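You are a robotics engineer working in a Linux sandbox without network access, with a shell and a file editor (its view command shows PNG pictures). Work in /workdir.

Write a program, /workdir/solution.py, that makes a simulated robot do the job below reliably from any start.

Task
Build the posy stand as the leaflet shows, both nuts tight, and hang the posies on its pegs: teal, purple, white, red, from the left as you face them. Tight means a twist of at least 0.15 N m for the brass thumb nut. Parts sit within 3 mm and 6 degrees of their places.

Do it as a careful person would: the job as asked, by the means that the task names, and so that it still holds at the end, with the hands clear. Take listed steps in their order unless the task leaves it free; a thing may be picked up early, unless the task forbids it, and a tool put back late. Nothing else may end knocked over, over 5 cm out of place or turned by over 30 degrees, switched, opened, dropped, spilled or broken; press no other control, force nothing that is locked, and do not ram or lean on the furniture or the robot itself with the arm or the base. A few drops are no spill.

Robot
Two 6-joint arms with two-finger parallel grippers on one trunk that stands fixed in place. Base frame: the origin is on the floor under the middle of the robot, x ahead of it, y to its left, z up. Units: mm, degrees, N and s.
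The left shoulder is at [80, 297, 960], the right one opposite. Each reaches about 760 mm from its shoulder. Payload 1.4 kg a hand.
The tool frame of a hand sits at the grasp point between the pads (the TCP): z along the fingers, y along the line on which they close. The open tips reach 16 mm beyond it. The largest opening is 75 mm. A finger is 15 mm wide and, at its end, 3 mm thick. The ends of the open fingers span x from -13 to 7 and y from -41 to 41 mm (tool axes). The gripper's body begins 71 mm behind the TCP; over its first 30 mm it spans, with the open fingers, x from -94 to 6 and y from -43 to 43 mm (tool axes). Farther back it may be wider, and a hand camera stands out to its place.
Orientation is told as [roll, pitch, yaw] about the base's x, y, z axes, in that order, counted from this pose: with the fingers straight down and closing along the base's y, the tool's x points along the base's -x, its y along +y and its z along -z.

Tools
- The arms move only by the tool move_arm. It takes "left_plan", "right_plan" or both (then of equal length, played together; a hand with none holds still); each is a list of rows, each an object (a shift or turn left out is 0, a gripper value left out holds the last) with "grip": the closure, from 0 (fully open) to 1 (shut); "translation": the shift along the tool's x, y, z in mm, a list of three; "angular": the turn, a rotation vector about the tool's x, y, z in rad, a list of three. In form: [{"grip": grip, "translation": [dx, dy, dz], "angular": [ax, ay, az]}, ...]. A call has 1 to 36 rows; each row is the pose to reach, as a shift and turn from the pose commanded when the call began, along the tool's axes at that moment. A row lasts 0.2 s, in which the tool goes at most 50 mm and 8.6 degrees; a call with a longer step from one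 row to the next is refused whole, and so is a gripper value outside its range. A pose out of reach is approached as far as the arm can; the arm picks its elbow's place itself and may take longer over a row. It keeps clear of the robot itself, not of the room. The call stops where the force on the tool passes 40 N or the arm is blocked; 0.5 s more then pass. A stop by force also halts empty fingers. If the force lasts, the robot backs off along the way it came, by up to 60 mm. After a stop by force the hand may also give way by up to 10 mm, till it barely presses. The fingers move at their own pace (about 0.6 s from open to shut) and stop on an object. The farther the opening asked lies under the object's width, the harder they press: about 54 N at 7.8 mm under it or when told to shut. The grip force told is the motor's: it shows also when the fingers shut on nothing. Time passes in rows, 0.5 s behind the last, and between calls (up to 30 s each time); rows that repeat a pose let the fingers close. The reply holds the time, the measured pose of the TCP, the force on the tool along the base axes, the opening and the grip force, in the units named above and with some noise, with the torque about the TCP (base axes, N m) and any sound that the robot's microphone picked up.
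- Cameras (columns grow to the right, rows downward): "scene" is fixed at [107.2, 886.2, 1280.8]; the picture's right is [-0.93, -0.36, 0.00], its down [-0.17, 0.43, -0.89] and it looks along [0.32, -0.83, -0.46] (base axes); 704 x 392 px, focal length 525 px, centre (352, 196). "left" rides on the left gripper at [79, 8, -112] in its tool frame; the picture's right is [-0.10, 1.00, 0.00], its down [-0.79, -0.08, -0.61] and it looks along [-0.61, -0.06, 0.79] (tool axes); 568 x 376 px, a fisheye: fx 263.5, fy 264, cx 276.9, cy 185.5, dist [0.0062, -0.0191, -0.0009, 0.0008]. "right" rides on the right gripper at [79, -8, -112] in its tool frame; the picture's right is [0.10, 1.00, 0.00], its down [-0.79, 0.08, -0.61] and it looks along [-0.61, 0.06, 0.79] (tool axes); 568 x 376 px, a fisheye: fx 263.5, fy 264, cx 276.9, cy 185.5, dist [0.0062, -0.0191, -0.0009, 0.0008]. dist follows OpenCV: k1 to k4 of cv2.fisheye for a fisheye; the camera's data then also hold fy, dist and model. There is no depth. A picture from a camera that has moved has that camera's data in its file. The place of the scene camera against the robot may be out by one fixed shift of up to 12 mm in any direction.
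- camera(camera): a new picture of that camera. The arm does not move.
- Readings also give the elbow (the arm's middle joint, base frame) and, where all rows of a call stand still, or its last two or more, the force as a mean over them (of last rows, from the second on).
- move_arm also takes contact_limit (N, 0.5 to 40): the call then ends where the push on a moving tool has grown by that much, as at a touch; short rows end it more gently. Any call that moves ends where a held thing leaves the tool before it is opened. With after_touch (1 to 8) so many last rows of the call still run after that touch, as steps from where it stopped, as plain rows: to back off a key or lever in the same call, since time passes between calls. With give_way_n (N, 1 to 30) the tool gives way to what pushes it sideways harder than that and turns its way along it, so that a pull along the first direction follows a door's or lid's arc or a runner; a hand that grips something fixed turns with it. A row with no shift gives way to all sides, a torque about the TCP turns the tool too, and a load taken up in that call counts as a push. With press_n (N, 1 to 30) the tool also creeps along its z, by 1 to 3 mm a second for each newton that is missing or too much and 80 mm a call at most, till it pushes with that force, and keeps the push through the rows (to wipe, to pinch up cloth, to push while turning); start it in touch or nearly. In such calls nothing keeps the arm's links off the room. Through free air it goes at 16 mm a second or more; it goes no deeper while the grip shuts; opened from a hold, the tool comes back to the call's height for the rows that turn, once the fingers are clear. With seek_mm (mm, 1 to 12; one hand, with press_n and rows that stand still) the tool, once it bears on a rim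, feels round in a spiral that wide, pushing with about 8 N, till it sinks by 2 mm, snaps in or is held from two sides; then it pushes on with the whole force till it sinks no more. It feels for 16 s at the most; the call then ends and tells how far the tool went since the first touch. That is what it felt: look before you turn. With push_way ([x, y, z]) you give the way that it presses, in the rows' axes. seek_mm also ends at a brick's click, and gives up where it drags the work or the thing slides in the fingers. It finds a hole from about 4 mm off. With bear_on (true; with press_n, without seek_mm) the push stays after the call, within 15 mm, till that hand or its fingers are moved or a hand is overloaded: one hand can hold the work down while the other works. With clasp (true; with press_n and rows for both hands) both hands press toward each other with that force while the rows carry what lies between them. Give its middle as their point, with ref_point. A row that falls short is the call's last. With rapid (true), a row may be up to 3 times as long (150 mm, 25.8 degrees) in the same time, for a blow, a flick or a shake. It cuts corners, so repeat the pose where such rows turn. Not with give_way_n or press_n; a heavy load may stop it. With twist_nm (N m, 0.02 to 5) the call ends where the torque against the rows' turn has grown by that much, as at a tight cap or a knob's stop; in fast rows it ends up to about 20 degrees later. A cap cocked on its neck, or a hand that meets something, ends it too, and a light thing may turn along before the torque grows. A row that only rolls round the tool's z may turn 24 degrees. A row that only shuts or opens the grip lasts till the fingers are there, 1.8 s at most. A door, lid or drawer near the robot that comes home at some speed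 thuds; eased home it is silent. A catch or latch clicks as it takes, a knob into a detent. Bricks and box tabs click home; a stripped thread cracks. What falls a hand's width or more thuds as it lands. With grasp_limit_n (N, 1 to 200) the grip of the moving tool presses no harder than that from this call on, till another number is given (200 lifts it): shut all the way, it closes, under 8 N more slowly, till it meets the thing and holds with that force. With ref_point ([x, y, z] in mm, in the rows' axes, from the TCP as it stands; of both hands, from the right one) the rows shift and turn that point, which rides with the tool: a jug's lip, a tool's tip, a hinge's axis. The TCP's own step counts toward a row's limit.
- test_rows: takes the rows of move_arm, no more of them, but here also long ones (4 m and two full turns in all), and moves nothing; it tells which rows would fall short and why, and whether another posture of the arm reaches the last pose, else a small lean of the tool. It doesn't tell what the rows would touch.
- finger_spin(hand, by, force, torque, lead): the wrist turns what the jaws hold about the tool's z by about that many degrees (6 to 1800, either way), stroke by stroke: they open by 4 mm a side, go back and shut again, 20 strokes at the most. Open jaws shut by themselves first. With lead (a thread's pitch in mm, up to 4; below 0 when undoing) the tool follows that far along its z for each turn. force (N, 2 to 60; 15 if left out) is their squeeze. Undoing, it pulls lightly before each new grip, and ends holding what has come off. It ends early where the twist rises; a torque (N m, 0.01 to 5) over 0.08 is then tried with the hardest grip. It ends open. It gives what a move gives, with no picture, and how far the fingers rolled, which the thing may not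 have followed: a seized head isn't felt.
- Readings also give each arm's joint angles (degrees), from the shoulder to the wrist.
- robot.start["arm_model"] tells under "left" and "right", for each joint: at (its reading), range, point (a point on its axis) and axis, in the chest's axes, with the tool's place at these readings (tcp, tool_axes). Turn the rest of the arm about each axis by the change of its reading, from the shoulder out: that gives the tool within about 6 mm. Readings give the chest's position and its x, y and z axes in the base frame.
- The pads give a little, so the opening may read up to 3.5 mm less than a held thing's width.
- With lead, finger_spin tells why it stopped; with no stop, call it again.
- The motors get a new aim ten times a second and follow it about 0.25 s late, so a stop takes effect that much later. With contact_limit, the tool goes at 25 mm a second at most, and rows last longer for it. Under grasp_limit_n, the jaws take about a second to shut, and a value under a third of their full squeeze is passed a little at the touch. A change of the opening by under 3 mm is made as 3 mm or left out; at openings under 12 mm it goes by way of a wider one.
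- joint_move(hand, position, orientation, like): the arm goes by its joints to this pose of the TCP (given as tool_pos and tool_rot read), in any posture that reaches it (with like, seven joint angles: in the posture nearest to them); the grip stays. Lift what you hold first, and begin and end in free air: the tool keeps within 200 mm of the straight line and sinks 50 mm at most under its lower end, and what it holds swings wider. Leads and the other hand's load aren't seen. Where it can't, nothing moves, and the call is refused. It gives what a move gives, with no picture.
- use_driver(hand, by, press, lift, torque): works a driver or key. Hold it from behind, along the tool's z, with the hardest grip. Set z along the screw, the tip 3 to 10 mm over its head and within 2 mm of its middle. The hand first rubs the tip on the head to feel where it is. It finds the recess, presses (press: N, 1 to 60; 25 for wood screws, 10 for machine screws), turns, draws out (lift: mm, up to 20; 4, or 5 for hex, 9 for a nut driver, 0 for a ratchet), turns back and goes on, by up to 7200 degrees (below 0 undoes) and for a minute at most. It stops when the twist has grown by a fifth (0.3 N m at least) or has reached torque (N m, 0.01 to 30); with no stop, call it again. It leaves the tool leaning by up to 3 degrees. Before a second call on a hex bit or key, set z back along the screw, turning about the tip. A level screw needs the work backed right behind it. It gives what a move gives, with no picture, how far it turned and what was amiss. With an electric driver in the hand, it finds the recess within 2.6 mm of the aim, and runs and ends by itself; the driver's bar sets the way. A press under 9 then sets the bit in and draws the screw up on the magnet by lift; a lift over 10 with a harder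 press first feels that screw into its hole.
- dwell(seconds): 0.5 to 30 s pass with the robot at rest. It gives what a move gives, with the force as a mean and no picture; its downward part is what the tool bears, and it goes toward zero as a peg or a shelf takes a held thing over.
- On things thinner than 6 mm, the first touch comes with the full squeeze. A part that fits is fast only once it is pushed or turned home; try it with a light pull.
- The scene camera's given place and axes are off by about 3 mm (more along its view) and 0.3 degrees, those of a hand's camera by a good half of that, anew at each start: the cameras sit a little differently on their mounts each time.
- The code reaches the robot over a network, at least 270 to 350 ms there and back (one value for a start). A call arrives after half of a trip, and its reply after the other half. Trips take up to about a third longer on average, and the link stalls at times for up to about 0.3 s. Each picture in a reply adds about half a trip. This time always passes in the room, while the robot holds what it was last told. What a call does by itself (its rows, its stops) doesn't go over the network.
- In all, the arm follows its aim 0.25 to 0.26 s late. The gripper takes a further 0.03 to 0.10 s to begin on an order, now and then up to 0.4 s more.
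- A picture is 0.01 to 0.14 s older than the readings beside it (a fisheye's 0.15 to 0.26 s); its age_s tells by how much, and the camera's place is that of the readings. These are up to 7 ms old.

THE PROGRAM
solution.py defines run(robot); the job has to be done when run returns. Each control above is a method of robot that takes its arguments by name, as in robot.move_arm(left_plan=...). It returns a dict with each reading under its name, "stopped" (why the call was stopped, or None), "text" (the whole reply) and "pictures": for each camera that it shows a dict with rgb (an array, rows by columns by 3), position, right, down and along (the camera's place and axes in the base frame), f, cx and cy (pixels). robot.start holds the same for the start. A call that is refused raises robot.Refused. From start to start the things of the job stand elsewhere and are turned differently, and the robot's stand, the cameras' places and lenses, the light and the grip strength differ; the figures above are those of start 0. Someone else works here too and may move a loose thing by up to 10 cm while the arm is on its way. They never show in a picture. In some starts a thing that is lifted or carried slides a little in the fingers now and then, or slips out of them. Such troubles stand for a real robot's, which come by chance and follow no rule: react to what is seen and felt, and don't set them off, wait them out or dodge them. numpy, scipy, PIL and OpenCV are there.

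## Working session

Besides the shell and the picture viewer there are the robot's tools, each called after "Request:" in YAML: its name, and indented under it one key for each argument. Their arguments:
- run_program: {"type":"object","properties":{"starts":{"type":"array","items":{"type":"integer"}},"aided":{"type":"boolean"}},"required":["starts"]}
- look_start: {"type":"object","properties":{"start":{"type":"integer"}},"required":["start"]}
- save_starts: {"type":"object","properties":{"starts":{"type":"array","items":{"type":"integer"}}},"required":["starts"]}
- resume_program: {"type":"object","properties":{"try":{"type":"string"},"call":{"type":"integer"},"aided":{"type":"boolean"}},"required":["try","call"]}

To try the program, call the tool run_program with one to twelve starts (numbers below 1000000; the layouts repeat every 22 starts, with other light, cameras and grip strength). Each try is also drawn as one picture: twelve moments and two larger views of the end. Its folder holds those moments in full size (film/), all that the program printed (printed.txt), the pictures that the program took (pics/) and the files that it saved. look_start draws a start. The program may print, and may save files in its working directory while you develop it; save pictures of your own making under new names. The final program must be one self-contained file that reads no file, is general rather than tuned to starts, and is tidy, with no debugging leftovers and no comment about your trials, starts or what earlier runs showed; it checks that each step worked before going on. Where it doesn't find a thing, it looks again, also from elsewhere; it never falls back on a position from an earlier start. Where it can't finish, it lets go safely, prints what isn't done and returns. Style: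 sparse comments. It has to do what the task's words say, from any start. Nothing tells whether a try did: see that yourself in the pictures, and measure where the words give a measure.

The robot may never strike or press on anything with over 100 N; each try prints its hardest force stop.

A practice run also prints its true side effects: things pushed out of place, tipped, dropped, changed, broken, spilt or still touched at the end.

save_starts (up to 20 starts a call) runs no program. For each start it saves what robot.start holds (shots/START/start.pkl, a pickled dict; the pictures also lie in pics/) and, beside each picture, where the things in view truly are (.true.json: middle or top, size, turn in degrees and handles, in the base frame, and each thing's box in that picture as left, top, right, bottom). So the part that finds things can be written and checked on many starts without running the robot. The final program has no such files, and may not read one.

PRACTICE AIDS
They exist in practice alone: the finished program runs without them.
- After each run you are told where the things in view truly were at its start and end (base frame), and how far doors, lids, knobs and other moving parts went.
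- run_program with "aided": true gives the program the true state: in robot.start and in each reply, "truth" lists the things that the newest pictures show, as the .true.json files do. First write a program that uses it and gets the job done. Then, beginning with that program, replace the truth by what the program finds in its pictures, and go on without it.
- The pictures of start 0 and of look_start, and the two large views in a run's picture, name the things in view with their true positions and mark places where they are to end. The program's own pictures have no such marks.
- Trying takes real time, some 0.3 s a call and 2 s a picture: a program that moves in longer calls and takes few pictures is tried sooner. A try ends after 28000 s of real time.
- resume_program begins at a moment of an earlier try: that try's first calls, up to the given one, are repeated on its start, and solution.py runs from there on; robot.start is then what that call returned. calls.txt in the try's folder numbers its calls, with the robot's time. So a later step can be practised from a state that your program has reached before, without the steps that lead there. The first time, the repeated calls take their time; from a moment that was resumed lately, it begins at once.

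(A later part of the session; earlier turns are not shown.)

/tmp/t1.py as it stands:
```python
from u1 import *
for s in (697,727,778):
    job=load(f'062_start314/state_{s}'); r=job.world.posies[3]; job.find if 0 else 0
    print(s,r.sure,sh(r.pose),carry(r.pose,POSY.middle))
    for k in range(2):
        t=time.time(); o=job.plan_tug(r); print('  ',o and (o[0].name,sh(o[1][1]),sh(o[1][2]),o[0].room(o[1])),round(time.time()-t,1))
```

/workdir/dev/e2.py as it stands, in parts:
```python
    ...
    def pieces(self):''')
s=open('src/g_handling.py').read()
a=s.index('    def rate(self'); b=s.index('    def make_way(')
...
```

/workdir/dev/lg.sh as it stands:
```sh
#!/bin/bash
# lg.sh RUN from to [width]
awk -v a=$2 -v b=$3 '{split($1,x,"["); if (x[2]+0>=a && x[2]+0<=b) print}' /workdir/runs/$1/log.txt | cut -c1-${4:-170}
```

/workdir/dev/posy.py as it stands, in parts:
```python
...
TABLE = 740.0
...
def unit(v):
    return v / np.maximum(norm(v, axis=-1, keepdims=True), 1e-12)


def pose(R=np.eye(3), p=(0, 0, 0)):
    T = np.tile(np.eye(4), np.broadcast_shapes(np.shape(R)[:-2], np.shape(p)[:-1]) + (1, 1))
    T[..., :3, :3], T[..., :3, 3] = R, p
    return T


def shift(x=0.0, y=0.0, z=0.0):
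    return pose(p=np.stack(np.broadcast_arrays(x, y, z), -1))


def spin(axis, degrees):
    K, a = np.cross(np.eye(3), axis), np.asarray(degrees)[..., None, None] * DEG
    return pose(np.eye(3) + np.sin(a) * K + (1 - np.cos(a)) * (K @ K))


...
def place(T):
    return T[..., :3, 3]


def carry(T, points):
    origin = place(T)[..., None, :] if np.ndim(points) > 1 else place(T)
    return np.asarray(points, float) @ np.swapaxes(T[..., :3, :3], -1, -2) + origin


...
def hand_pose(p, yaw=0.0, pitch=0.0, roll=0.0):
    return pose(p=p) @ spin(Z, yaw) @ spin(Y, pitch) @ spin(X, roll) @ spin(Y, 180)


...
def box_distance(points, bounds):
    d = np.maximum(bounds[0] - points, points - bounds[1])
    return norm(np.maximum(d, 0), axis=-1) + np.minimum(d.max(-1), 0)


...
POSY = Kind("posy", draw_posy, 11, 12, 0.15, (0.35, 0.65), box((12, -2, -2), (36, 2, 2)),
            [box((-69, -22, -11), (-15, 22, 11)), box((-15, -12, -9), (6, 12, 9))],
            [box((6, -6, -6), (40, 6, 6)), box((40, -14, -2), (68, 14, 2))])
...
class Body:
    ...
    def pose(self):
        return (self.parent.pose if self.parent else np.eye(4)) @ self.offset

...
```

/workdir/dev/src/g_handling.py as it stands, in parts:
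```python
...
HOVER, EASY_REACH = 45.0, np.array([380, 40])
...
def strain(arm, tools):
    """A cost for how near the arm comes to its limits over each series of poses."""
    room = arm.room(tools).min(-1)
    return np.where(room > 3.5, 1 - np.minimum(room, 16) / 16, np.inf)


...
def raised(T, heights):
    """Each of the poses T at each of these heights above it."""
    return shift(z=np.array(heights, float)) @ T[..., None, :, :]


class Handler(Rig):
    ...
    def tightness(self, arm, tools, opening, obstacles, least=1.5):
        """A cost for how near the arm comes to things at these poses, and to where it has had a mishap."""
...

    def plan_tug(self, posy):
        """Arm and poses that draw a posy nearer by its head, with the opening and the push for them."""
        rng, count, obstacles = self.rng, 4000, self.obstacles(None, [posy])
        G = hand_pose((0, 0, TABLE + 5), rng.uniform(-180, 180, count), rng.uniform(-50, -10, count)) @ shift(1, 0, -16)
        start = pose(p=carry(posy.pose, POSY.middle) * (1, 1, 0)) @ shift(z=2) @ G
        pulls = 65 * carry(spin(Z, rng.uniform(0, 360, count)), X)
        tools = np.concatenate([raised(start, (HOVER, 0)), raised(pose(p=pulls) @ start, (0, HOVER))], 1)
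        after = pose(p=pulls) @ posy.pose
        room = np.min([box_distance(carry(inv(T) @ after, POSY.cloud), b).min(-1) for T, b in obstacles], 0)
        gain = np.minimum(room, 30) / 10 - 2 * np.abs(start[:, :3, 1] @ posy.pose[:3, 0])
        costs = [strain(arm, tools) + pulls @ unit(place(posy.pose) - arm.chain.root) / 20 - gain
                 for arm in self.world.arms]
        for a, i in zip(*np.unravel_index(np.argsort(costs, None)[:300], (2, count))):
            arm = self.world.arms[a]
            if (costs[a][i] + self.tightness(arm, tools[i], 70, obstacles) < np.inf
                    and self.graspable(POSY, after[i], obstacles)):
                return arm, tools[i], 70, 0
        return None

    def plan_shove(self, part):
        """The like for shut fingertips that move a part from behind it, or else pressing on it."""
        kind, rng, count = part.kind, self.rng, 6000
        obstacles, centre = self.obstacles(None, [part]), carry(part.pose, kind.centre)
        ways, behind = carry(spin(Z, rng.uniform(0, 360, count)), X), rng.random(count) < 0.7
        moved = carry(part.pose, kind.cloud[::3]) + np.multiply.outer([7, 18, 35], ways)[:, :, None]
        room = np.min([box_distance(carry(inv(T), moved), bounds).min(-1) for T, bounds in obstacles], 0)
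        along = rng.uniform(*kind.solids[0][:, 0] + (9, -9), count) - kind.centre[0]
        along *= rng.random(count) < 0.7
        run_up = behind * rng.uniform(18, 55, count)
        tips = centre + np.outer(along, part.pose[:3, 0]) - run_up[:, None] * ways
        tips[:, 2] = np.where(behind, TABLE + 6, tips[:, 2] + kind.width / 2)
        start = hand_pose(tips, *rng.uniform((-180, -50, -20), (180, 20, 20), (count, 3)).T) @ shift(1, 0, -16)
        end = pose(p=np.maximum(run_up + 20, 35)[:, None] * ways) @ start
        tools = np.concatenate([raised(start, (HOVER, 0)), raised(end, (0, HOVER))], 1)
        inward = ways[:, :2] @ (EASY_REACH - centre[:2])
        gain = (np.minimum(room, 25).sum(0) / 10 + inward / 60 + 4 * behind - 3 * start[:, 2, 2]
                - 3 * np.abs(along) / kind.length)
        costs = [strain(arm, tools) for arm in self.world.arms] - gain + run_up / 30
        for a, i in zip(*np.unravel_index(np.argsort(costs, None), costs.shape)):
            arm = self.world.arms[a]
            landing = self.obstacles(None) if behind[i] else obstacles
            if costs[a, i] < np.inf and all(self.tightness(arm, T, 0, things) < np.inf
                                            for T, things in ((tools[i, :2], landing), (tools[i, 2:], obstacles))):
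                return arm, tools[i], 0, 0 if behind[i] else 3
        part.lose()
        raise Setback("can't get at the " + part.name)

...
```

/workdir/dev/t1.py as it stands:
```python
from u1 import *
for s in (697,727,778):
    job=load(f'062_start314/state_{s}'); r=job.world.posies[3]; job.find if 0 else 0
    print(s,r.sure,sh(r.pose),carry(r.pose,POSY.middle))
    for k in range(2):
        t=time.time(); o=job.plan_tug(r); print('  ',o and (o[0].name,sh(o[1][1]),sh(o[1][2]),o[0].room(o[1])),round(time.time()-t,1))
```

```bash
cd /workdir/dev; export OMP_NUM_THREADS=1 OPENBLAS_NUM_THREADS=1; cat > e1.py <<'X'
import re
s=open('src/g_handling.py').read()
a=s.index('    def plan_tug'); b=s.index('    def plan_shove')
s=s[:a]+'''    def plan_tug(self, posy):
        """Arm and poses that draw a posy nearer by its head, with the opening and the push for them."""
        rng, count, obstacles = self.rng, 4000, self.obstacles(None, [posy])
        head = carry(posy.pose, POSY.middle + np.outer(rng.uniform(-8, 8, count), X)) * (1, 1, 0) + (TABLE + 6) * Z
        start = hand_pose(head, *rng.uniform((-180, -50), (180, -10), (count, 2)).T) @ shift(1, 0, -16)
        pulls = pose(p=70 * carry(spin(Z, rng.uniform(0, 360, count)), X))
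        tools = np.concatenate([raised(start, (HOVER, 0)), raised(pulls @ start, (0, HOVER))], 1)
        room = np.min([box_distance(carry(inv(T) @ pulls @ posy.pose, POSY.cloud), b).min(1) for T, b in obstacles], 0)
        gain = np.where(room > 8, np.minimum(room, 30) / 10, -np.inf) - 2 * np.abs(start[:, :3, 1] @ posy.pose[:3, 0])
        costs = [strain(arm, tools) + place(pulls) @ unit(place(posy.pose) - arm.chain.root) / 20 - gain
                 for arm in self.world.arms]
        for a, i in zip(*np.unravel_index(np.argsort(costs, None)[:300], (2, count))):
            if costs[a][i] + self.tightness(self.world.arms[a], tools[i], 70, obstacles) < np.inf:
                return self.world.arms[a], tools[i], 70, 0
        return None

'''+s[b:]
open('src/g_handling.py','w').write(s)
X
python3 e1.py; python3 build.py; python3 t1.py; ./launch.sh ",'062_start314/state_697'"; grep -n "^697\b\|^ *697" /workdir/runs/062_start314/calls.txt | head -3
```

```text
697 True [ 720.7  -55.1  747.3 -179.3    0.5 -155.8] [682.4 -72.4 746.9]
   ('right', '[666.5 -78.8 755.6   0.  -49.6  21.4]', '[ 617.4 -128.7  755.6    0.   -49.6   21.4]', array([15.7, 16. , 47. , 46.5])) 1.5
   ('right', '[664.  -81.  756.    0.  -47.7  25.8]', '[594.1 -77.3 756.    0.  -47.7  25.8]', array([13.5, 14.1, 46.4, 45.7])) 1.5
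727 True [ 715.7  -44.9  746.8 -179.3    3.2  155.1] [677.7 -27.2 744.4]
   ('right', '[670.6 -34.1 755.9  -0.  -48.4  22.1]', '[614.9 -76.5 755.9  -0.  -48.4  22.1]', array([ 3.9,  4.4, 38.2, 37.7])) 1.6
   ('right', '[663.  -30.9 755.6   0.  -49.5  23.4]', '[622.6 -88.1 755.6   0.  -49.5  23.4]', array([ 8.6,  9. , 38.4, 37.9])) 1.5
778 True [ 730.3  -51.5  750.9 -174.1   -0.6  130.1] [703.3 -19.4 751.3]
   None 4.9
   None 4.2
697:697 2086.4 s camera
```

Request:
resume_program:
  try: "062_start314"
  call: 697
  aided: true

```text
start 314: the program ran to its end; ended at 2354 s after 83 calls; force stops 0; side effects: none; picture: runs/063_start314/film.png
truly, at the start (base frame, mm): stand base middle [614.0, 98.0, 753.0], turned -98.0 degrees; square post middle [558.0, 304.0, 751.0], turned -87.0 degrees; square post middle [560.0, 367.0, 751.0], turned -98.0 degrees; peg rail middle [464.0, 97.0, 751.0], turned -91.0 degrees; teal posy middle [540.0, -235.0, 751.0], turned -87.0 degrees; purple posy middle [374.0, -197.0, 751.0], turned -82.0 degrees; white posy middle [380.0, -117.0, 751.0], turned -86.0 degrees; red posy middle [663.0, -139.0, 751.0], turned -63.0 degrees; brass thumb nut middle [350.0, 94.0, 747.0], turned 57.0 degrees; brass thumb nut middle [327.0, 181.0, 747.0], turned 91.0 degrees
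truly, at the end (base frame, mm): stand base middle [469.0, 81.0, 753.0], turned -92.0 degrees; square post middle [465.0, -53.0, 861.0], turned -94.0 degrees; square post middle [474.0, 216.0, 860.0], turned -94.0 degrees; peg rail middle [452.0, 83.0, 952.0], turned -91.0 degrees; teal posy middle [444.0, 173.0, 894.0], turned -90.0 degrees; purple posy middle [443.0, 113.0, 894.0], turned -92.0 degrees; white posy middle [442.0, 53.0, 894.0], turned -91.0 degrees; red posy middle [441.0, -7.0, 894.0], turned -90.0 degrees; brass thumb nut middle [465.0, -53.0, 970.0], turned -20.0 degrees; brass thumb nut middle [473.0, 216.0, 970.0], turned 118.0 degrees; red berry cluster middle [572.0, 567.0, 766.0], turned 169.0 degrees
[779 2348] DONE
[780 2354] END cpu 29
```

```bash
cd /workdir/dev; ./lg.sh 063_start314 697 745 170 | grep -v "look " | head -70
```

```text
[697 2086] > review
[697 2086] > expect rail post post teal purple white nut nut
[697 2086] > inspect
[698 2092]   play right 24 [ 271.7 -391.  1011.    -0.2  -10.3  -19.9] lag [-0.05 -0.21  0.17  0.22  0.39  0.01] F [1.0, -0.9, 0.3] T -0.05 w 0.0
[699 2094]   play left 2 [ 270.6  391.  1008.6    0.2  -10.3   20.1] lag [-0.03  0.04 -0.3   0.41 -0.03  0.16] F [-0.4, -0.7, 0.3] T 0.02 w 0.0
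[700 2099]   play left 23 [ 392.6   94.6 1033.3   18.9  -60.8    8.5] lag [-0.32  0.27 -0.22  0.52  0.56 -0.79] F [0.1, -1.0, 0.4] T -0.01 w 0.0
[701 2099] STEP hang red 90.0
[701 2099] > hang red 90.0
[701 2099] > free_up red
[701 2099] > tease_out red
[701 2099] > plan_tug red
[702 2105]   play right 2 [ 270.8 -391.3 1011.2    0.1  -10.4  -20. ] lag [0.28 0.03 0.01 0.23 0.05 0.24] F [1.1, 0.0, -0.3] T 0.0 w 70.3
[703 2111]   play right 27 [666.5 -81.4 804.6   0.  -49.9  24.3] lag [ 0.17  0.41 -0.14 -0.39  0.13  0.03] F [-1.6, -0.8, 0.8] T 0.01 w 70.3
[703 2111] > confirm right red
[705 2116]   play right 14 [665.7 -76.5 770.2  -0.1 -50.   24.6] lag [ 0.06  0.08  0.05 -0.07  0.11  0.13] F [4.7, 2.5, -0.1] T 0.04 w 70.3
[706 2118]   play right 10 [663.6 -76.9 765.5   0.2 -49.7  24.3] lag [ 0.05 -0.05 -0.51  0.36  0.03 -0.02] F [1.3, -0.1, 0.0] T -0.05 w 70.3
[707 2121]   play right 7 [664.9 -76.6 759.5   0.2 -49.9  24.3] lag [ 0.08  0.44 -0.29 -0.18 -0.03 -0.03] F [-1.7, 0.1, 0.4] T 0.03 w 70.3
[708 2124]   play right 2 [665.1 -76.8 757.3  -0.  -50.2  24.6] lag [ 0.11  0.28 -0.7   0.69 -0.09  0.17] F [0.1, -0.2, -0.2] T -0.03 w 47.5
[709 2131]   play right 29 [ 603.4 -101.1  757.2   -0.1  -50.6   24.5] lag [ 0.01 -0.38  0.37  0.64  0.14  0.01] F [0.8, 0.7, -0.3] T 0.0 w 47.5
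[710 2132]   play right 2 [ 601.7 -101.8  756.1   -0.1  -50.3   24.5] lag [ 0.01 -0.27  0.04  0.56  0.16  0.03] F [0.3, 0.8, -1.0] T 0.0 w 70.6
[711 2134]   play right 7 [ 600.8 -102.3  796.4    0.2  -49.9   24.3] lag [ 0.11 -0.54 -0.23  0.24 -0.07 -0.03] F [0.0, 0.6, -0.7] T -0.03 w 70.6
[711 2134] > inspect
[712 2140]   play left 23 [ 271.6  389.6 1009.5   -0.   -10.3   20.1] lag [ 0.06 -0.13  0.02  0.29  0.04  0.16] F [0.4, -0.5, 0.9] T 0.02 w 0.0
[713 2142]   play right 2 [ 601.1 -102.3  797.9    0.1  -49.8   24.4] lag [ 0.11 -0.42  0.02 -0.23 -0.04  0.05] F [0.6, 0.8, -1.2] T -0.01 w 0.0
[714 2145]   play right 13 [ 677.7 -136.5  879.   -16.3  -45.6   34.9] lag [-0.04  0.49 -0.9   0.47 -0.19 -0.04] F [-1.8, -0.4, 0.1] T 0.01 w 0.0
[715 2145]    red known [613. -97. 750.] yaw 23 tilt 1 | true ([654.0, -80.0, 751.0], -67.0, 90)
[715 2145] > inspect
[716 2148]   play right 2 [ 677.8 -136.6  879.1  -16.3  -45.7   34.9] lag [-0.02  0.58 -1.1   0.68 -0.22 -0.05] F [-2.5, -0.3, 0.0] T -0.05 w 0.0
[717 2153]   play right 20 [ 603.1 -155.3  810.1   13.3  -22.5  -35.1] lag [-0.03  0.08 -0.13  0.26 -0.11  0.48] F [-0.5, 0.0, 0.4] T -0.01 w 0.0
[718 2153]    red sure [614. -97. 751.] yaw 23 tilt 0 | true ([654.0, -80.0, 751.0], -67.0, 90)
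[718 2153] > pick right red
[719 2156]   play right 2 [ 602.1 -156.9  807.3   13.3  -22.3  -35.6] lag [ 0.07  0.24 -1.02  0.87 -0.02  0.08] F [-0.6, 0.6, 0.0] T 0.01 w 45.1
[720 2161]   play right 18 [671.4 -74.3 808.1  -0.4 -49.1  23.4] lag [ 0.24  0.38 -0.14 -0.18  0.16 -0.15] F [-0.9, -0.4, 0.3] T -0.04 w 45.1
[720 2161] > confirm right red
[722 2163]   play right 2 [670.5 -74.7 804.7  -0.6 -49.2  23.6] lag [ 0.22  0.53 -1.28  0.9   0.12 -0.03] F [0.5, -0.6, -0.4] T -0.02 w 34.1
[723 2166]   play right 12 [669.  -70.  785.9  -0.5 -48.9  24.3] lag [ 0.06  0.01 -0.54  0.46  0.02  0.14] F [2.3, 2.0, -0.2] T -0.03 w 34.1
[724 2170]   play right 14 [669.9 -70.8 760.5  -0.4 -48.8  24. ] lag [ 0.15  0.04  0.01 -0.21  0.04  0.03] F [1.1, 0.1, -0.2] T 0.01 w 34.1
[725 2173]   play right 10 [668.5 -70.4 756.5  -0.6 -48.9  24.3] lag [ 0.08  0.02 -0.86  0.73  0.07  0.16] F [-6.6, -2.3, 1.7] T -0.01 w 34.1
[726 2174]   play right 2 [668.7 -70.1 757.8  -0.6 -48.9  24.3] lag [ 0.06  0.09 -0.69  0.49  0.09  0.14] F [-0.7, -0.2, -0.4] T -0.03 w 10.8
[727 2177]   play right 9 [667.1 -70.5 796.6  -0.5 -48.3  24.3] lag [ 0.07 -0.71 -0.31  0.04  0.    0.12] F [0.1, -0.7, 0.0] T 0.05 w 10.8
[727 2177] > put_down right
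[732 2218]   play right 146 [364.5 201.5 807.   -0.2 -49.3  80.6] lag [-0.04  0.27 -0.23 -0.02  0.17 -0.01] F [0.2, -0.2, 0.0] T -0.02 w 10.8
[732 2218] > check_hold right
[735 2222]   play right 6 [364.8 201.5 770.1  -0.1 -49.3  80.5] lag [-0.1   0.34 -0.29 -0.07  0.21 -0.04] F [-0.1, -0.1, 0.7] T -0.01 w 10.8
[736 2224]   play right 6 [365.4 201.7 760.2  -0.1 -49.3  80.5] lag [-0.03  0.27 -0.11 -0.18  0.19 -0.04] F [0.4, 0.2, 0.3] T 0.0 w 10.8
[737 2226]   play right 2 [365.1 201.8 760.   -0.2 -49.3  80.6] lag [-0.06  0.3  -0.3   0.1   0.21 -0.03] F [0.6, 0.2, -0.3] T 0.04 w 23.8
[738 2228]   play right 8 [363.8 201.  799.9   0.2 -48.9  80.3] lag [ 0.   -0.51 -0.52  0.35  0.04  0.08] F [0.3, -0.7, 0.0] T 0.0 w 23.8
[738 2228] > free_up red
[738 2228] > inspect
[740 2241]   play right 53 [ 269.6 -389.8 1011.4    0.1  -10.1  -20. ] lag [-0.01  0.14 -0.36  0.17  0.01  0.04] F [-0.7, -0.6, -1.1] T 0.01 w 23.8
[741 2242]   play left 2 [ 270.5  389.5 1008.8   -0.   -10.2   20.2] lag [-0.02  0.03 -0.27  0.33  0.04  0.17] F [0.5, 0.0, 0.3] T 0.01 w 0.0
[742 2246]   play left 14 [342.8 274.9 908.2  -8.    0.3  45.4] lag [ 0.12  0.21  0.16  0.03 -0.27  0.06] F [-0.6, -0.5, 0.6] T 0.01 w 0.0
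[743 2246]    red known [357. 144. 748.] yaw 81 tilt 2 | true ([365.0, 183.0, 751.0], -10.0, 90)
[743 2246] > inspect
[744 2249]   play left 2 [342.4 276.  907.7  -7.9   0.4  45.5] lag [ 0.12  0.22  0.12  0.05 -0.27  0.06] F [-0.1, 0.5, -0.1] T -0.04 w 0.0
[745 2252]   play left 11 [281.3 304.3 786.   -9.    4.7  51.8] lag [ 0.23 -0.27  0.33 -0.02 -0.14  0.14] F [0.5, 0.3, 0.3] T -0.02 w 0.0
```

```bash
cd /workdir/dev; cat src/c_vision.py src/d_filter.py
```

```text
# Pictures

def sample(image, uv):
    flat = uv.reshape(len(uv), -1, 2).astype(np.float32)
    values = cv2.remap(image, flat, None, cv2.INTER_LINEAR, borderMode=cv2.BORDER_REPLICATE)
    return values.reshape(uv.shape[:-1] + image.shape[2:])


def ramp(value, low, high):
    return np.clip((value - low) / (high - low), 0, 1)


def warmth(rgb):
    return (rgb[..., 0] - rgb[..., 2]) / (rgb[..., 0] + rgb[..., 2] + 20)


def yellowness(rgb):
    r, g, b = np.moveaxis(rgb, -1, 0)
    return (g - b - np.maximum(r - g, 3 * (g - r))) / (r + b + 20)


def woodiness(rgb):
    """Sunlight warms the table a little, so bright things must be warmer, or yellower, to count as wood or brass."""
    return np.maximum(ramp(warmth(rgb) - 0.06 * ramp(rgb[..., 0], 90, 170), 0.03, 0.12),
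                      ramp(yellowness(rgb), 0.025, 0.065)).astype(np.float32)


def balanced(rgb):
    """Makes the table grey, and gives brass that glares its yellow back."""
    tones = cv2.blur(rgb, (5, 5))[::4, ::4].reshape(-1, 3)
    tones = tones[(tones.min(1) > 70) & (tones.max(1) < 240)]
    tints, cast = np.log(tones / tones.mean(1, keepdims=True)), np.zeros(3)
    for radius in (0.2, 0.1, 0.05, 0.04):
        near = norm(tints - cast, axis=1) < radius
        if near.sum() > 50:
            cast = np.median(tints[near], 0)
    glare = ramp(rgb[..., :2].min(-1), 235, 252)
    return (rgb / np.exp(cast) * (1 - glare[..., None] * [0, 0, 0.35])).astype(np.float32)


class View:
    """One fisheye picture, with the distance at which the robot itself blocks each pixel."""

    def __init__(self, picture):
        self.focal = np.array([picture["f"], picture["fy"]])
        self.centre, self.dist = np.array([picture["cx"], picture["cy"]]), picture["dist"]
        self.rgb = cv2.GaussianBlur(balanced(picture["rgb"].astype(np.float32)), (0, 0), 0.5)
        self.wood, self.burnt = woodiness(self.rgb), np.float32(picture["rgb"][..., 0] > 245)
        self.size = np.array(self.wood.shape[::-1])
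        rows, columns = np.indices(self.wood.shape)
        inside = np.hypot(columns - self.centre[0], rows - self.centre[1]) < 1.05 * self.focal[0]
        inside[:4] = inside[-4:] = inside[:, :4] = inside[:, -4:] = False
        self.free = np.where(inside, 1e4, 0).astype(np.float32)

    def project(self, points):
        r = np.maximum(np.hypot(points[..., 0], points[..., 1]), 1e-9)
        angle = np.arctan2(r, points[..., 2])
        bent = angle * np.polyval(np.r_[self.dist[::-1], 1], np.minimum(angle, 1.5) ** 2)
        return points[..., :2] * (bent / r)[..., None] * self.focal + self.centre

    def cover(self, points, margin):
        ahead, mask = points[points[:, 2] > 0], np.zeros(self.free.shape, np.uint8)
        if len(ahead) > 2:
            hull = cv2.convexHull(np.int32(self.project(ahead).round()))
            cv2.fillConvexPoly(mask, hull, 1)
            cv2.polylines(mask, [hull], True, 1, 2 * margin + 1)
        return mask > 0

    def block(self, points):
        np.minimum(self.free, norm(points, axis=1).min(), out=self.free, where=self.cover(points, 3))

    def without(self, things):
        """A copy in which these things aren't wood any more; on the base, what is paler than it is."""
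        view, red = copy(self), self.rgb[..., 0]
        view.wood = self.wood.copy()
        for kind, T in things:
            for mask in (self.cover(carry(T, lattice(b)), 1) for b in kind.boxes):
                if mask.any():
                    view.wood[mask] = ramp(red[mask] / np.median(red[mask] + 1), 1.25, 1.6) if kind is BASE else 0.3
        return view

    def shows(self, points):
        pixel = np.clip(self.project(points).round().astype(int), 0, self.size - 1)
        return norm(points, axis=-1) < self.free[pixel[..., 1], pixel[..., 0]]

    def edges(self, uv, normal, sort, reach):
        """Offset along each inward normal to the likeliest edge of its sort, and that edge's quality."""
        t, side = np.arange(-reach - 2, reach + 2.01, 0.5), normal[:, None, ::-1] * [-1, 1]
        line = uv[:, None] + t[:, None] * normal[:, None]
        rgb = sum(sample(self.rgb, line + k * side) for k in (-1, 0, 1)) / 3
        light, t = rgb.mean(2), t[4:-4]
        level = light.mean(1, keepdims=True) + 20

        def rise(a, k):
            return a[:, 4 + k:a.shape[1] - 4 + k] - a[:, 4 - k:a.shape[1] - 4 - k]

        tint = rgb[..., 0] - rgb[..., 2]
        step = np.hypot(rise(light, 1), 1.5 * rise(tint, 1)) / level
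        warmer = np.maximum(rise(warmth(rgb), 3), 0.5 * rise(tint, 3) / level)
        darker = -rise(light, 3) / level
        gate = np.choose(sort[:, None], [0.15 + ramp(warmer, 0, 0.08), 0.6, 0.05 + ramp(darker, 0, 0.15)])
        peak = np.zeros(step.shape, bool)
        peak[:, 1:-1] = (step[:, 1:-1] >= step[:, :-2]) & (step[:, 1:-1] > step[:, 2:])
        quality = ramp(step, 0, 0.08) * gate * peak
        merit = quality * (0.6 + np.minimum(step, 0.3)) * np.exp(-0.5 * (t / (0.8 * reach)) ** 2)
        row, i = np.arange(len(uv)), np.clip(merit.argmax(1), 1, len(t) - 2)
        a, b, c = step[row, i - 1], step[row, i], step[row, i + 1]
        return t[i] + np.clip(0.25 * (a - c) / np.minimum(a - 2 * b + c, -1e-9), -0.5, 0.5), quality[row, i]


def trace(view, kind, T, others):
    """The visible edge points of a part at the pose T in the camera's frame."""
    outline = Outline(place(inv(T)))
    kind.draw(outline)
    local, steps, inward, sort = outline.result()
    points = carry(T, local)
    seen = view.shows(points)
    for other, U in others:
        back = inv(U)
        start, eye = carry(back, points), place(back)
        for bounds in other.solids:
            seen &= ~crosses(start, eye, bounds, 0.7)
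            sort[(sort == RIM) & crosses(start, 5 * start - 4 * eye, bounds, 1.5)] = CREASE
    if seen.sum() < 8:
        return None
    local, points, uv = local[seen], points[seen], view.project(points[seen])
    slope = np.stack([view.project(points + 0.01 * axis) - uv for axis in T[:3, :3].T], 2) / 0.01
    tangent = np.einsum("nij,nj->ni", slope, steps[seen])
    normal = unit(tangent[:, ::-1] * [1, -1])
    normal *= np.where(np.einsum("ni,nij,nj->n", normal, slope, inward[seen]) < 0, -1, 1)[:, None]
    motion = np.concatenate([slope, np.cross(local[:, None], slope)], 2)
    return SimpleNamespace(pose=T, uv=uv, normal=normal, sort=sort[seen], motion=motion, share=seen.mean(), local=local,
                           across=np.einsum("ni,nij->nj", normal, motion),
                           weight=np.minimum(norm(tangent, axis=1) / 2.5, 1))


def rough_fit(view, edges, roots, rng, count=900):
    """Anneals a swarm drawn from the prior toward the rims of wood and brass. Gives its best member."""
    uv, normal, weight, sort = map(np.concatenate, zip(*((e.uv, e.normal, e.weight, e.sort) for e in edges)))
    motion = np.concatenate([e.motion @ root for e, root in zip(edges, roots)])
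    doubt = norm(np.einsum("ni,nij->nj", normal, motion), axis=1)
    chosen = rng.permutation(np.flatnonzero((sort == RIM) & (norm(motion, axis=(1, 2)) > 1.5)))[:260]
    if len(chosen) < 8:
        return np.zeros(motion.shape[2])
    uv, normal, weight = uv[chosen], normal[chosen], weight[chosen] / weight[chosen].sum()
    modes = np.linalg.svd(motion[chosen].reshape(2 * len(uv), -1), full_matrices=False)[2][:8].T
    motion, size = (motion[chosen] @ modes).reshape(2 * len(uv), -1), modes.shape[1]
    best, spread = np.zeros((1, size)), 1.2 * np.eye(size)
    for width in (10, 7, 5, 3.5, 2.5, 1.7, 1.2, 1):
        if width > 1.2 * np.percentile(doubt[chosen], 90):
            continue
        wood = cv2.GaussianBlur(view.wood, (0, 0), 0.7 * width)
        swarm = best[rng.integers(len(best), size=count)] + rng.standard_normal((count, size)) @ spread.T
        swarm[:len(best)] = best
        at = uv + (swarm @ motion.T).reshape(count, -1, 2)
        merit = (sample(wood, at + width * normal) - sample(wood, at - width * normal)) @ weight
        best = swarm[np.argsort(0.003 * (swarm ** 2).sum(1) - merit)[:25]]
        spread = np.linalg.cholesky(inv(motion.T @ motion / len(uv) / (0.7 * width) ** 2 + 4 * np.eye(size)))
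    return modes @ best[0]


def weigh(edge, error, scale):
    """What the edge points tell of a pose, allowing for a common swelling of the rim by blur."""
    A = np.c_[edge.across, edge.sort == RIM]
    w = edge.weight * edge.quality / (1 + (error / scale) ** 2) ** 2 / 0.5 ** 2
    info, pull = (A.T * w) @ A, (A.T * w) @ edge.offset
    swell = info[:6, 6] / (info[6, 6] + 1 / 0.25 ** 2)
    return info[:6, :6] - np.outer(swell, info[6, :6]), pull[:6] - swell * pull[6]


def judge(edge, error):
    """The share of the edges that match: in all, for the least confirmed motion, and on the weakest stretch."""
    hit = (np.abs(error) < 1.2) * ramp(edge.quality, 0.2, 0.5)
    w = edge.weight * np.where(edge.sort == CREASE, 0.3, 1)
    A = edge.across * scatter(1.5, 1.5)
    every, matched = (A.T * w) @ A + 3 * np.eye(6), (A.T * w * hit) @ A + 3 * np.eye(6)
    stretch = np.int32(edge.local[:, 0] / 30 + 6.5)
    return (hit @ w / w.sum(), np.linalg.eigvals(inv(every) @ matched).real.min(),
            np.min((np.bincount(stretch, w * hit) + 1) / (np.bincount(stretch, w) + 1)))


def fit(view, items, prior, others, rng):
    """Fits the edges of several parts together, each a kind and a pose, under their joint prior."""
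    def traces(d):
        posed = [(kind, T @ nudge(step)) for (kind, T), step in zip(items, d)]
        return [trace(view, *item, others + posed[:i] + posed[i + 1:]) for i, item in enumerate(posed)]

    count, root, firmness = len(items), np.linalg.cholesky(prior), inv(prior)
    d, reaches = np.zeros((count, 6)), (3, 2.5, 2, 2)
    edges, roots = traces(d), root.reshape(count, 6, -1)
    doubt = max([np.percentile(norm(e.across @ r, axis=1), 90) for e, r in zip(edges, roots) if e], default=0)
    if doubt > 1.5:
        d = roots @ rough_fit(view, [e for e in edges if e], [r for e, r in zip(edges, roots) if e], rng)
    for reach in (6, 4) * int(doubt > 3) + reaches:
        edges, step = traces(d), np.zeros((count, 6))
        for e in filter(None, edges):
            e.offset, e.quality = view.edges(e.uv, e.normal, e.sort, reach)
        for scale in (0.6 * reach, 0.45 * reach, 0.35 * reach):
            info, pull = firmness.copy(), -firmness @ d.ravel()
            for i, e in enumerate(edges):
                if e:
                    e.info, e.pull = weigh(e, e.offset - e.across @ step[i], scale)
                    info[6 * i:6 * i + 6, 6 * i:6 * i + 6] += e.info
                    pull[6 * i:6 * i + 6] += e.pull
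            step = np.linalg.solve(info, pull).reshape(count, 6)
        d = d + step
    for e, last in zip(edges, step):
        if e:
            e.match, e.firm, e.weakest = judge(e, e.offset - e.across @ last)
            e.good = e.match > (0.6 if e.firm > 0.3 else 0.72)
    return edges


# Estimation

class Filter:
    def __init__(self):
        self.x, self.P = np.zeros(0), np.zeros((0, 0))

    def add(self, deviation, mean=0.0):
        block = slice(len(self.x), len(self.x) + len(deviation))
        self.x, self.P = np.pad(self.x, (0, len(deviation))), np.pad(self.P, (0, len(deviation)))
        self.x[block], self.P[block, block] = mean, np.diag(np.square(deviation))
        return block

    def loosen(self, block, deviation, keep=1.0):
        self.x[block] *= keep
        self.P[block] *= keep
        self.P[:, block] *= keep
        root = np.diag(deviation) if np.ndim(deviation) == 1 else deviation
        self.P[block, block] += root @ root.T

    def between(self, a, b):
        """b's pose in the frame of a (None: the world), and its slope in b's frame."""
        A, slope_a = a.locate() if a else (np.eye(4), 0)
        B, slope_b = b.locate()
        return inv(A) @ B, twists(inv(B)) @ (slope_b - slope_a)

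    def doubt(self, a, bodies):
        """The bodies' poses in the frame of a, and their joint covariance."""
        poses, slopes = zip(*(self.between(a, b) for b in bodies))
        H = np.vstack(slopes)
        return poses, H @ self.P @ H.T + np.diag(np.tile(scatter(0.15, 0.05) ** 2, len(bodies)))

    def learn(self, a, b, T, info, pull):
        start = self.x.copy()
        for _ in range(2):
            now, H = self.between(a, b)
            gain = self.P @ H.T @ inv(np.eye(6) + info @ H @ self.P @ H.T)
            self.x = start + gain @ (pull + info @ (H @ (self.x - start) - nudge_of(inv(T) @ now)))
        self.P -= gain @ info @ H @ self.P
        self.P = (self.P + self.P.T) / 2


class Body:
    """A pose in the filter, riding on a parent (None: the world)."""

    def __init__(self, state, parent, local, deviation):
        self.state, self.parent, self.local = state, parent, local
        self.block = state.add(deviation)

    def locate(self):
        T, H = self.parent.locate() if self.parent else (np.eye(4), np.zeros((6, len(self.state.x))))
        T = T @ self.offset
        H[:, self.block] += twists(T)
        return T, H

    @property
    def pose(self):
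        return (self.parent.pose if self.parent else np.eye(4)) @ self.offset

    @property
    def offset(self):
        return self.local @ nudge(self.state.x[self.block])

    def reset(self, parent, local, deviation):
        self.parent, self.local = parent, local
        self.state.loosen(self.block, deviation, keep=0.0)

    def loosen(self, deviation):
        self.state.loosen(self.block, deviation)

    def rides_on(self, other):
        return self.parent is other or (isinstance(self.parent, Body) and self.parent.rides_on(other))


class Part(Body):
    """A part is known once a look has shown it, and sure once a second look agrees.

    Until then its odds tell for each of the PLACES how likely it is to lie there.
    One that has gone astray may lie on any side, or on something else.
    One that is missed on the stand keeps its seat there until it turns up.
    """
    PLACES = grid(np.arange(200, 750, 30), np.arange(-390, 460, 30), [TABLE])

    def __init__(self, state, kind, name):
        super().__init__(state, None, np.eye(4), np.ones(6))
        self.kind, self.name, self.known, self.sure, self.astray = kind, name, False, False, False
        self.odds, self.misses, self.searches = np.ones(len(self.PLACES)), 0, 0
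        self.seen_from, self.lay_as = None, np.eye(4)

    def near(self, point, radius):
        return np.exp(-0.5 * (norm(self.PLACES[:, :2] - point[:2], axis=1) / radius) ** 2)

    def lose(self):
        if self.sure:
            self.odds = 0.01 + self.near(carry(self.pose, self.kind.centre), 80)
            self.astray, self.misses, self.searches = self.kind is not BASE, 0, 0
        if not isinstance(self.parent, Part):
            self.lay(self.pose, 40, 30)
        self.known = self.sure = False

    def lay(self, T, mm, degrees):
        """Starts afresh from a place on the table."""
        height, tilt = (0.8, 2.0) if self.kind is POSY else (0.15, 0.1)
        self.reset(None, lying(self.kind, T), scatter((mm, mm, height), (tilt, tilt, degrees)))
        self.known = True

    def take_up(self, T):
        if self.astray:
            self.reset(None, T, scatter(15, 10))
            self.known = True
        else:
            self.lay(T, 40, 15)


def upset(kind, T):
    return kind in (RAIL, NUT) and T[2, 2] < 0.75


def level(kind, T):
    """Maps motions about the part's centre, along the axes in which T is given, to its own frame."""
    return twists(pose(T[:3, :3].T, kind.centre))


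def lying(kind, T):
    return shift(T[0, 3], T[1, 3], TABLE + kind.rest) @ spin(Z, yaw_of(T))


def camera_pose(picture):
    u, _, v = np.linalg.svd(np.array([picture["right"], picture["down"], picture["along"]]).T)
    return pose(u @ v, picture["position"])


class Arm:
    """Where an arm truly is: its readings, corrected by the calibration in the filter."""
    STRAY, BACKLASH = scatter(0.7, 0.13), np.array([0.07, 0.015, 0.015, 0.03, 0.06, 0.06]) * DEG

    def __init__(self, state, name, side, start):
        self.state, self.name, self.side, self.chain = state, name, side, Chain((60, 300 * side, 960))
        self.offsets = state.add(np.array([2, 2, 2, 2.5, 2.5, 2.5]) * DEG, np.array([0, 1.3, 0, 0, 0, 0]) * DEG)
        self.flex = state.add(np.array([1e-3, 0.03, 0.03, 0.25, 0.3, 0.4]) * DEG,
                              np.array([0, 0.035, 0.01, 0.4, 0.6, 0.3]) * DEG)
        self.stand = state.add(scatter((7, 4, 4), (0.4, 0.7, 0.1)), scatter(0, (0, -1.3, 0)))
        self.stray, self.backlash = state.add(self.STRAY), state.add(self.BACKLASH)
        self.aim = self.reading(start)
        self.q, self.opening, self.held = self.chain.solve(self.aim)[0], start[name + "_gripper_width"], None
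        self.bias, self.twist = np.zeros(6), 0.0
        self.camera = Body(state, self, np.eye(4), scatter(1.5, 0.2))

    def reading(self, reply):
        return hand_pose(reply[self.name + "_tool_pos"], *reply[self.name + "_tool_rot"][::-1])

    def follow(self, T, driven):
        q = self.chain.solve(T)[0]
        if driven:
            for block, deviation, keep in ((self.stray, self.STRAY, np.exp(-norm(q - self.q) / 0.6 - 0.015)),
                                           (self.backlash, self.BACKLASH, 0.5)):
                self.state.loosen(block, deviation * np.sqrt(1 - keep ** 2), keep)
        self.q = q

    def frames(self, q, load=None):
        x, root = self.state.x, pose(p=self.chain.root)
        load = self.chain.weights(q.reshape(-1, 6)[-1]) if load is None else load
        angles = q + x[self.offsets] + x[self.backlash] + x[self.flex] * load
        frames = root @ nudge(x[self.stand]) @ inv(root) @ self.chain.frames(angles)
        frames[6] = frames[6] @ nudge(x[self.stray])
        return frames

    def locate(self):
        load = self.chain.weights(self.q)
        frames, H = self.frames(self.q, load), np.zeros((6, len(self.state.x)))
        H[:, self.offsets] = H[:, self.backlash] = self.chain.screws(frames)
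        H[:, self.flex] = H[:, self.offsets] * load
        H[:, self.stand], H[:, self.stray] = twists(pose(p=self.chain.root)), twists(frames[6])
        return frames[6], H

    @property
    def pose(self):
        return self.frames(self.q)[6]

    def joints(self, T):
        """The joint readings at which the tool truly is at T, and the room to the limits."""
        guess = T
        for _ in range(3):
            q = self.chain.solve(guess)[0]
            guess = self.chain.tool(q) @ inv(self.frames(q)[6]) @ T
        q, room = self.chain.solve(guess)
        return q, np.where(norm(place(self.frames(q)[6] - T), axis=-1) < 3, room, -9)

    def room(self, T):
        """A quick guess of that room."""
        x, root = self.state.x, pose(p=self.chain.root)
        return self.chain.solve(root @ inv(root @ nudge(x[self.stand])) @ T, x[self.offsets])[1]

    def pieces(self):
        """Convex clouds of points that cover the arm."""
        frames = self.frames(self.q)
        hand = [finger(s, self.opening, part) for s in (-1, 1) for part in (FINGER[:4], FINGER[3:])] + [PALM]
        ball = unit(grid(*[(-1, 0, 1)] * 3))
        return ([carry(frames[6], cloud) for cloud in hand],
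                [carry(frames[int(b[0])], b[1:4] + b[4] * ball) for b in BALLS])
```

```bash
cd /workdir/dev; cat src/e_search.py; python3 build.py x; awk 'length>120{print FILENAME": "FNR}' /workdir/solution.py; wc /workdir/solution.py; grep -n "open(\|pickle\|truth\|import " /workdir/solution.py
```

```text
# Finding things afresh

CELL, AREA = 3.0, box((150, -450), (780, 520))


@lru_cache(None)
def template(kind, yaw):
    """Weights on the table's grid: positive on the part's wood or brass, negative around it."""
    reach = int(np.abs(kind.boxes).max() / CELL) + 9
    ticks = np.arange(-reach, reach + 1) * CELL
    p = carry(spin(Z, -yaw), grid(ticks, ticks, [0]))[:, :2]
    away = np.min([box_distance(p, b[:, :2]) for b in kind.boxes], 0)
    core, band = np.min([box_distance(p, b[:, :2]) for b in kind.solids], 0) < -2, (away > 7) & (away < 19)
    if kind is POSY:
        ring = np.hypot(p[:, 0] - RING, p[:, 1])
        core = (box_distance(p, box((12, -4), (40, 4))) < 0) | (np.abs(ring - RING_RADIUS) < 2)
        band = (band & (p[:, 0] > 10)) | (ring < 6)
    return (core / core.sum() - band / band.sum()).reshape(len(ticks), -1).astype(np.float32)


def candidates(view, camera, kind, count=8):
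    """Poses on the table at which the picture, seen from above, looks like the part."""
    margin = np.abs(kind.boxes).max() + 25
    xs, ys = (np.arange(lo - margin, hi + margin, CELL) for lo, hi in AREA.T)
    cells = grid(xs, ys, [TABLE + 13]).reshape(len(xs), len(ys), 3)
    points = carry(inv(camera), cells)
    red, green, wood = np.moveaxis(sample(np.dstack([view.rgb[..., :2], view.wood]), view.project(points)), -1, 0)
    seen = view.shows(points) & (camera[2, 3] - TABLE > 0.35 * norm(points, axis=-1))
    if kind in (POST, RAIL) and (seen & (wood < 0.2)).any():
        pale = ramp(red / np.median(red[seen & (wood < 0.2)] + 1), 0.9, 1.4)
        wood = wood * (0.5 + 0.5 * (pale if kind is POST else 1 - pale))
    if kind is POSY:
        wood = wood * ramp(green / (red + 1), 0.45, 0.6)
    wood = np.where(seen, wood, 0.3).astype(np.float32)
    yaws = {"nut": [0], "base": range(0, 180, 4), "rail": range(0, 180, 3),
            "post": range(0, 360, 4), "posy": range(0, 360, 8)}[kind.name]
    merits = np.array([cv2.filter2D(wood, -1, template(kind, yaw)) for yaw in yaws])
    best = np.where(box_distance(cells[..., :2], AREA) < 0, merits.max(0), 0)
    for _ in range(count):
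        i, j = np.unravel_index(best.argmax(), best.shape)
        if best[i, j] < 0.3:
            return
        T = shift(xs[i], ys[j], TABLE + kind.rest) @ spin(Z, yaws[merits[:, i, j].argmax()])
        yield T
        taken = 0.6 * np.abs(kind.boxes).max((0, 1))[:2] * [[-1], [1]]
        best[box_distance(carry(inv(T), cells)[..., :2], taken) < 14] = 0


def rests(kind, astray):
    """The ways in which a part may lie, in the frame of its usual one."""
    turns = spin(Z, (0, 180) if kind in (POST, RAIL) else [0])
    if astray and kind is RAIL:
        turns = np.vstack([turns @ spin(X, roll) for roll in (0, -90, 180)])
    if astray and kind is NUT:
        turns = np.vstack([spin(X, (0, 180)), shift(z=4) @ spin(Z, range(0, 360, 45)) @ spin(X, 90)])
    return pose(p=kind.middle) @ turns @ pose(p=-kind.middle)


def alike(kind, A, B):
    """Whether two poses show the part lying the same way."""
    axes = {NUT: [2], RAIL: [0, 2]}.get(kind, [0])
    return np.all((A[:3, axes] * B[:3, axes]).sum(0) > 0.85)


def merit(view, kind, edge):
    """How surely a fit shows this kind of part: it must be near, and match all along and, unless burnt out, in hue."""
    if not edge or edge.weight.sum() < 18:
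        return 0.0
    uv = view.project(carry(edge.pose, kind.core)[None])
    r, g, b = np.median(sample(view.rgb, uv)[0], 0)
    hue, far = (r - g) / max(r - b, 1), norm(carry(edge.pose, kind.centre)) - 450 - kind.length
    off_hue = max(hue - kind.hues[1], (kind.hues[0] - hue) * (sample(view.burnt, uv).mean() < 0.3), 0)
    return min(edge.match, edge.weakest + 0.3, edge.firm + 0.35, edge.share) - 2 * off_hue - max(far, 0) / 500


def tones(view, T, points, others=()):
    points = carry(T, points)
    seen = view.shows(points)
    for other, U in others:
        seen &= ~crosses(carry(inv(U), points), place(inv(U)), other.solids[0], 1)
    return sample(view.rgb, view.project(points[None]))[0][seen] if seen.mean() > 0.6 else None


def label_side(view, T, others):
    """+1 where the base's -y face bears the label, -1 where the other does, 0 where it can't be told."""
    eye = place(inv(T))
    side = -np.sign(eye[1])
    middle, ends = (tones(view, T, grid(xs, [-45 * side], (12, 15, 18)), others)
                    for xs in (np.arange(-36, 37, 4), (-110, -100, -90, -80, 80, 90, 100, 110)))
    if middle is None or ends is None or abs(eye[1]) - 45 < 0.3 * norm(eye):
        return 0
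    contrast = np.percentile(middle[:, 2], 70) / np.percentile(ends[:, 2], 70)
    return side if contrast > 1.8 else -side if contrast < 1.4 else 0


def posy_colour(view, T):
    rgb = tones(view, T, grid(np.arange(-62, -22, 2), np.arange(-12, 13, 2), [6]))
    if rgb is None:
        return None
    r, g, b = rgb.T + 8
    shares = {"red": np.mean((r > 1.7 * g) & (g < 1.25 * b)), "purple": np.mean((b > 1.25 * g) & (r > 0.98 * g)),
              "teal": np.mean((g > 1.18 * r) & (b > 1.12 * r) & (b < 1.15 * g))}
    colour = max(shares, key=shares.get)
    if shares[colour] > 0.25:
        return colour
    return "white" if shares[colour] < 0.15 and g.std() > 0.15 * g.mean() and np.mean(r > 1.25 * b) < 0.25 else None


class World:
    """The arms and the parts, kept up to date from pictures."""

    def __init__(self, start):
        self.state, self.rng = Filter(), np.random.default_rng(0)
        self.left, self.right = self.arms = [Arm(self.state, *a, start) for a in (("left", 1), ("right", -1))]
        self.base, self.rail = Part(self.state, BASE, "base"), Part(self.state, RAIL, "rail")
        self.posts = [Part(self.state, POST, "post") for _ in range(2)]
        self.nuts = [Part(self.state, NUT, "nut") for _ in range(2)]
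        self.posies = [Part(self.state, POSY, colour) for colour in COLOURS]
        self.parts = [self.base, self.rail] + self.posts + self.posies + self.nuts

    def other(self, arm):
        return self.right if arm is self.left else self.left

    def view(self, arm, picture):
        view, to_camera = View(picture), inv(arm.camera.pose)
        for owner in self.arms:
            hand, rest = owner.pieces()
            for cloud in hand + (rest[-6:-4] if owner is arm else rest):
                view.block(carry(to_camera, cloud))
        return view

    def around(self, arm, parts):
        to_camera = inv(arm.camera.pose)
        return [(p.kind, to_camera @ p.pose) for p in self.parts if p.known and p not in parts]

    def accept(self, arm, part, edge):
        # Errors of the models and the lens limit what one picture can tell.
        floor = np.diag(scatter(0.08 + 4e-4 * norm(place(edge.pose)), 0.06) ** 2)
        soften = inv(np.eye(6) + edge.info @ floor)
        self.state.learn(arm.camera, part, edge.pose, soften @ edge.info, soften @ edge.pull)

    def measure(self, view, arm, parts, strict=False):
        """For each part: True where it is seen, False where it should show but doesn't, else None."""
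        poses, prior = self.state.doubt(arm.camera, parts)
        edges = fit(view, [(p.kind, T) for p, T in zip(parts, poses)], prior, self.around(arm, parts), self.rng)
        shown = {p: e for p, e in zip(parts, edges) if e and e.weight.sum() > 8}
        agreed = sum(e.weight.sum() * (e.match - 0.65) for e in shown.values()) > 0
        seen = dict.fromkeys(parts)
        for part, edge in shown.items():
            good = merit(view, part.kind, edge) > 0.78 if strict else agreed and edge.good
            seen[part] = True if good else False if edge.share > 0.5 else None
            if good:
                self.accept(arm, part, edge)
        return seen

    def recognise(self, view, camera, kind, T, astray, around):
        """Fits each way in which the part may lie at T. Gives the best fit, its merit and its lead over the others."""
        ray = place(camera) - carry(T, kind.centre)
        ray, starts = ray / ray[2], T @ rests(kind, astray)
        spread = np.diag(scatter((6, 6, 8), (2, 2, 4)))
        if astray:
            degrees = (10, 10, 12) if kind.length < 200 else 4
            spread = np.c_[np.diag(scatter((5, 5, 4), degrees)), np.r_[8 * ray, 0, 0, 0]]
            on_base = carry(inv(self.base.pose), carry(T, kind.centre) + BASE_TOP * ray)
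            if self.base.known and box_distance(on_base[:2], BASE.solids[0][:, :2]) < kind.length / 3:
                starts = np.vstack([pose(p=height * ray) @ starts for height in (0, BASE_TOP / 2, BASE_TOP)])
        roots = [level(kind, start) @ spread for start in starts]
        fits = [fit(view, [(kind, inv(camera) @ start)], root @ root.T, around, self.rng)[0]
                for start, root in zip(starts, roots)]
        best = max(fits, key=partial(merit, view, kind))
        rivals = [e.match for e in fits if best and e and not alike(kind, e.pose, best.pose)]
        return best, merit(view, kind, best), best and best.match - max(rivals, default=0)

    def search(self, view, arm, parts):
        """Looks for these parts of one kind, and takes up or makes sure of those that it finds."""
        kind, wanted, camera = parts[0].kind, list(parts), arm.camera.pose
        astray, bar = any(p.astray for p in parts), 0.78 - min(0.1, 0.004 * max(p.searches for p in parts))
        only = astray and sum(not p.sure for p in self.posies) == 1
        view = view.without([(k, U) for k, U in self.around(arm, parts) if k.length >= kind.length])
        for T in [*(lying(kind, p.pose) for p in parts if p.astray), *candidates(view, camera, kind)]:
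            around = [(k, U) for k, U in self.around(arm, wanted) if not (astray and k is BASE)]
            best, worth, lead = self.recognise(view, camera, kind, T, astray, around)
            side = worth > bar and (label_side(view, best.pose, around) if kind is BASE else 1)
            if side < 0:
                best, = fit(view, [(kind, best.pose @ spin(Z, 180))], np.diag(scatter(0.6, 0.3) ** 2), around, self.rng)
            if not side or not best:
                continue
            T, colour = camera @ best.pose, kind is POSY and posy_colour(view, best.pose)
            centre = carry(T, kind.centre)
            there = [p for p in self.parts
                     if p.kind is kind and p.known and norm(carry(p.pose, kind.centre) - centre) < 18]
            for part in there or [p for p in wanted if not p.known]:
                if part in wanted and (kind is not POSY or colour == part.name or (not colour and only)):
                    if not there or not alike(kind, T, part.pose):
                        part.take_up(T)
                        part.seen_from = place(camera)
                        self.accept(arm, part, best)
                    part.sure = lead > 0.04 and unit(part.seen_from - centre) @ unit(place(camera) - centre) < 0.975
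                    wanted.remove(part)
                    break
            if not wanted:
                return

    def fitted(self):
        return [p for p in self.parts if p.known and p.rides_on(self.base)]

    def frame(self):
        """The base and the wooden parts that are built on it."""
        return [self.base] + [p for p in self.fitted() if p.kind in (POST, RAIL)]

    def relocate(self, view, arm):
        """Looks round its last place for the base together with what is built on it."""
        base, frame, last = self.base, self.frame(), self.base.pose
        guesses = last @ nudge(self.rng.normal(0, 1, (9, 6)) * np.outer(range(9), scatter((6, 6, 0), (0, 0, 1.6))))
        for T in [*guesses, *candidates(view, arm.camera.pose, BASE, 3)]:
            base.lay(T @ spin(Z, 180 * (T[:, 0] @ last[:, 0] < 0)), 25, 7)
            poses, prior = self.state.doubt(arm.camera, frame)
            edges = fit(view, [(p.kind, U) for p, U in zip(frame, poses)], prior, [], self.rng)
            shown = [e for e in edges if e and e.share > 0.25]
            if len(shown) > 1 and shown[0] is edges[0] and all(e.match > 0.75 and e.firm > 0.3 for e in shown):
                base.lay(arm.camera.pose @ edges[0].pose, 5, 2)
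                base.sure = True
                return
        base.lay(last, 40, 30)
        base.known = False

    def observe(self, view, arm):
        """Updates all known parts and looks for the others. Gives the outcome for each."""
        if not self.base.known and len(self.frame()) > 1:
            self.relocate(view, arm)
        known = [p for p in self.parts if p.known and (self.base.known or not p.rides_on(self.base))]
        seen = self.measure(view, arm, known) if known else {}
        for part in [p for p in known if seen[p] is False]:
            seen.update(self.measure(view, arm, [part], not any(seen.values())))
            if seen[part] is False and not part.sure:
                part.lose()
                del seen[part]
        for part in [p for p in self.parts if not p.known and seen.get(p.parent)]:
            part.known = part.sure = bool(self.measure(view, arm, [part], True)[part])
        if any(seen.values()) or False not in seen.values():
            for kind in (RAIL, BASE, POST, POSY, NUT):
                missing = [p for p in self.parts if p.kind is kind and not p.sure]
                if missing:
                    self.search(view, arm, missing)
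            for part in [p for p in self.parts if not p.known]:
                part.odds *= 1 - 0.8 * self.coverage(view, arm, max(55, part.kind.length / 3))
        return seen

    def coverage(self, view, arm, radius):
        """How well the picture shows each place on the table and its surroundings."""
        camera = arm.camera.pose
        around = Part.PLACES[:, None] + radius * grid((-1, 0, 1), (-1, 0, 1), [0])
        rays = place(camera) - Part.PLACES
        return (view.shows(carry(inv(camera), around)).all(1) * ramp(unit(rays)[:, 2], 0.45, 0.8)
                * ramp(norm(rays, axis=1), 520, 380))
  2232  13756 109469 /workdir/solution.py
7:from contextlib import contextmanager, suppress
8:from copy import copy
9:from functools import lru_cache, partial
10:from itertools import product
11:from types import SimpleNamespace
13:import cv2
14:import numpy as np
15:from numpy.linalg import inv, norm
16:from scipy.spatial.transform import Rotation
```

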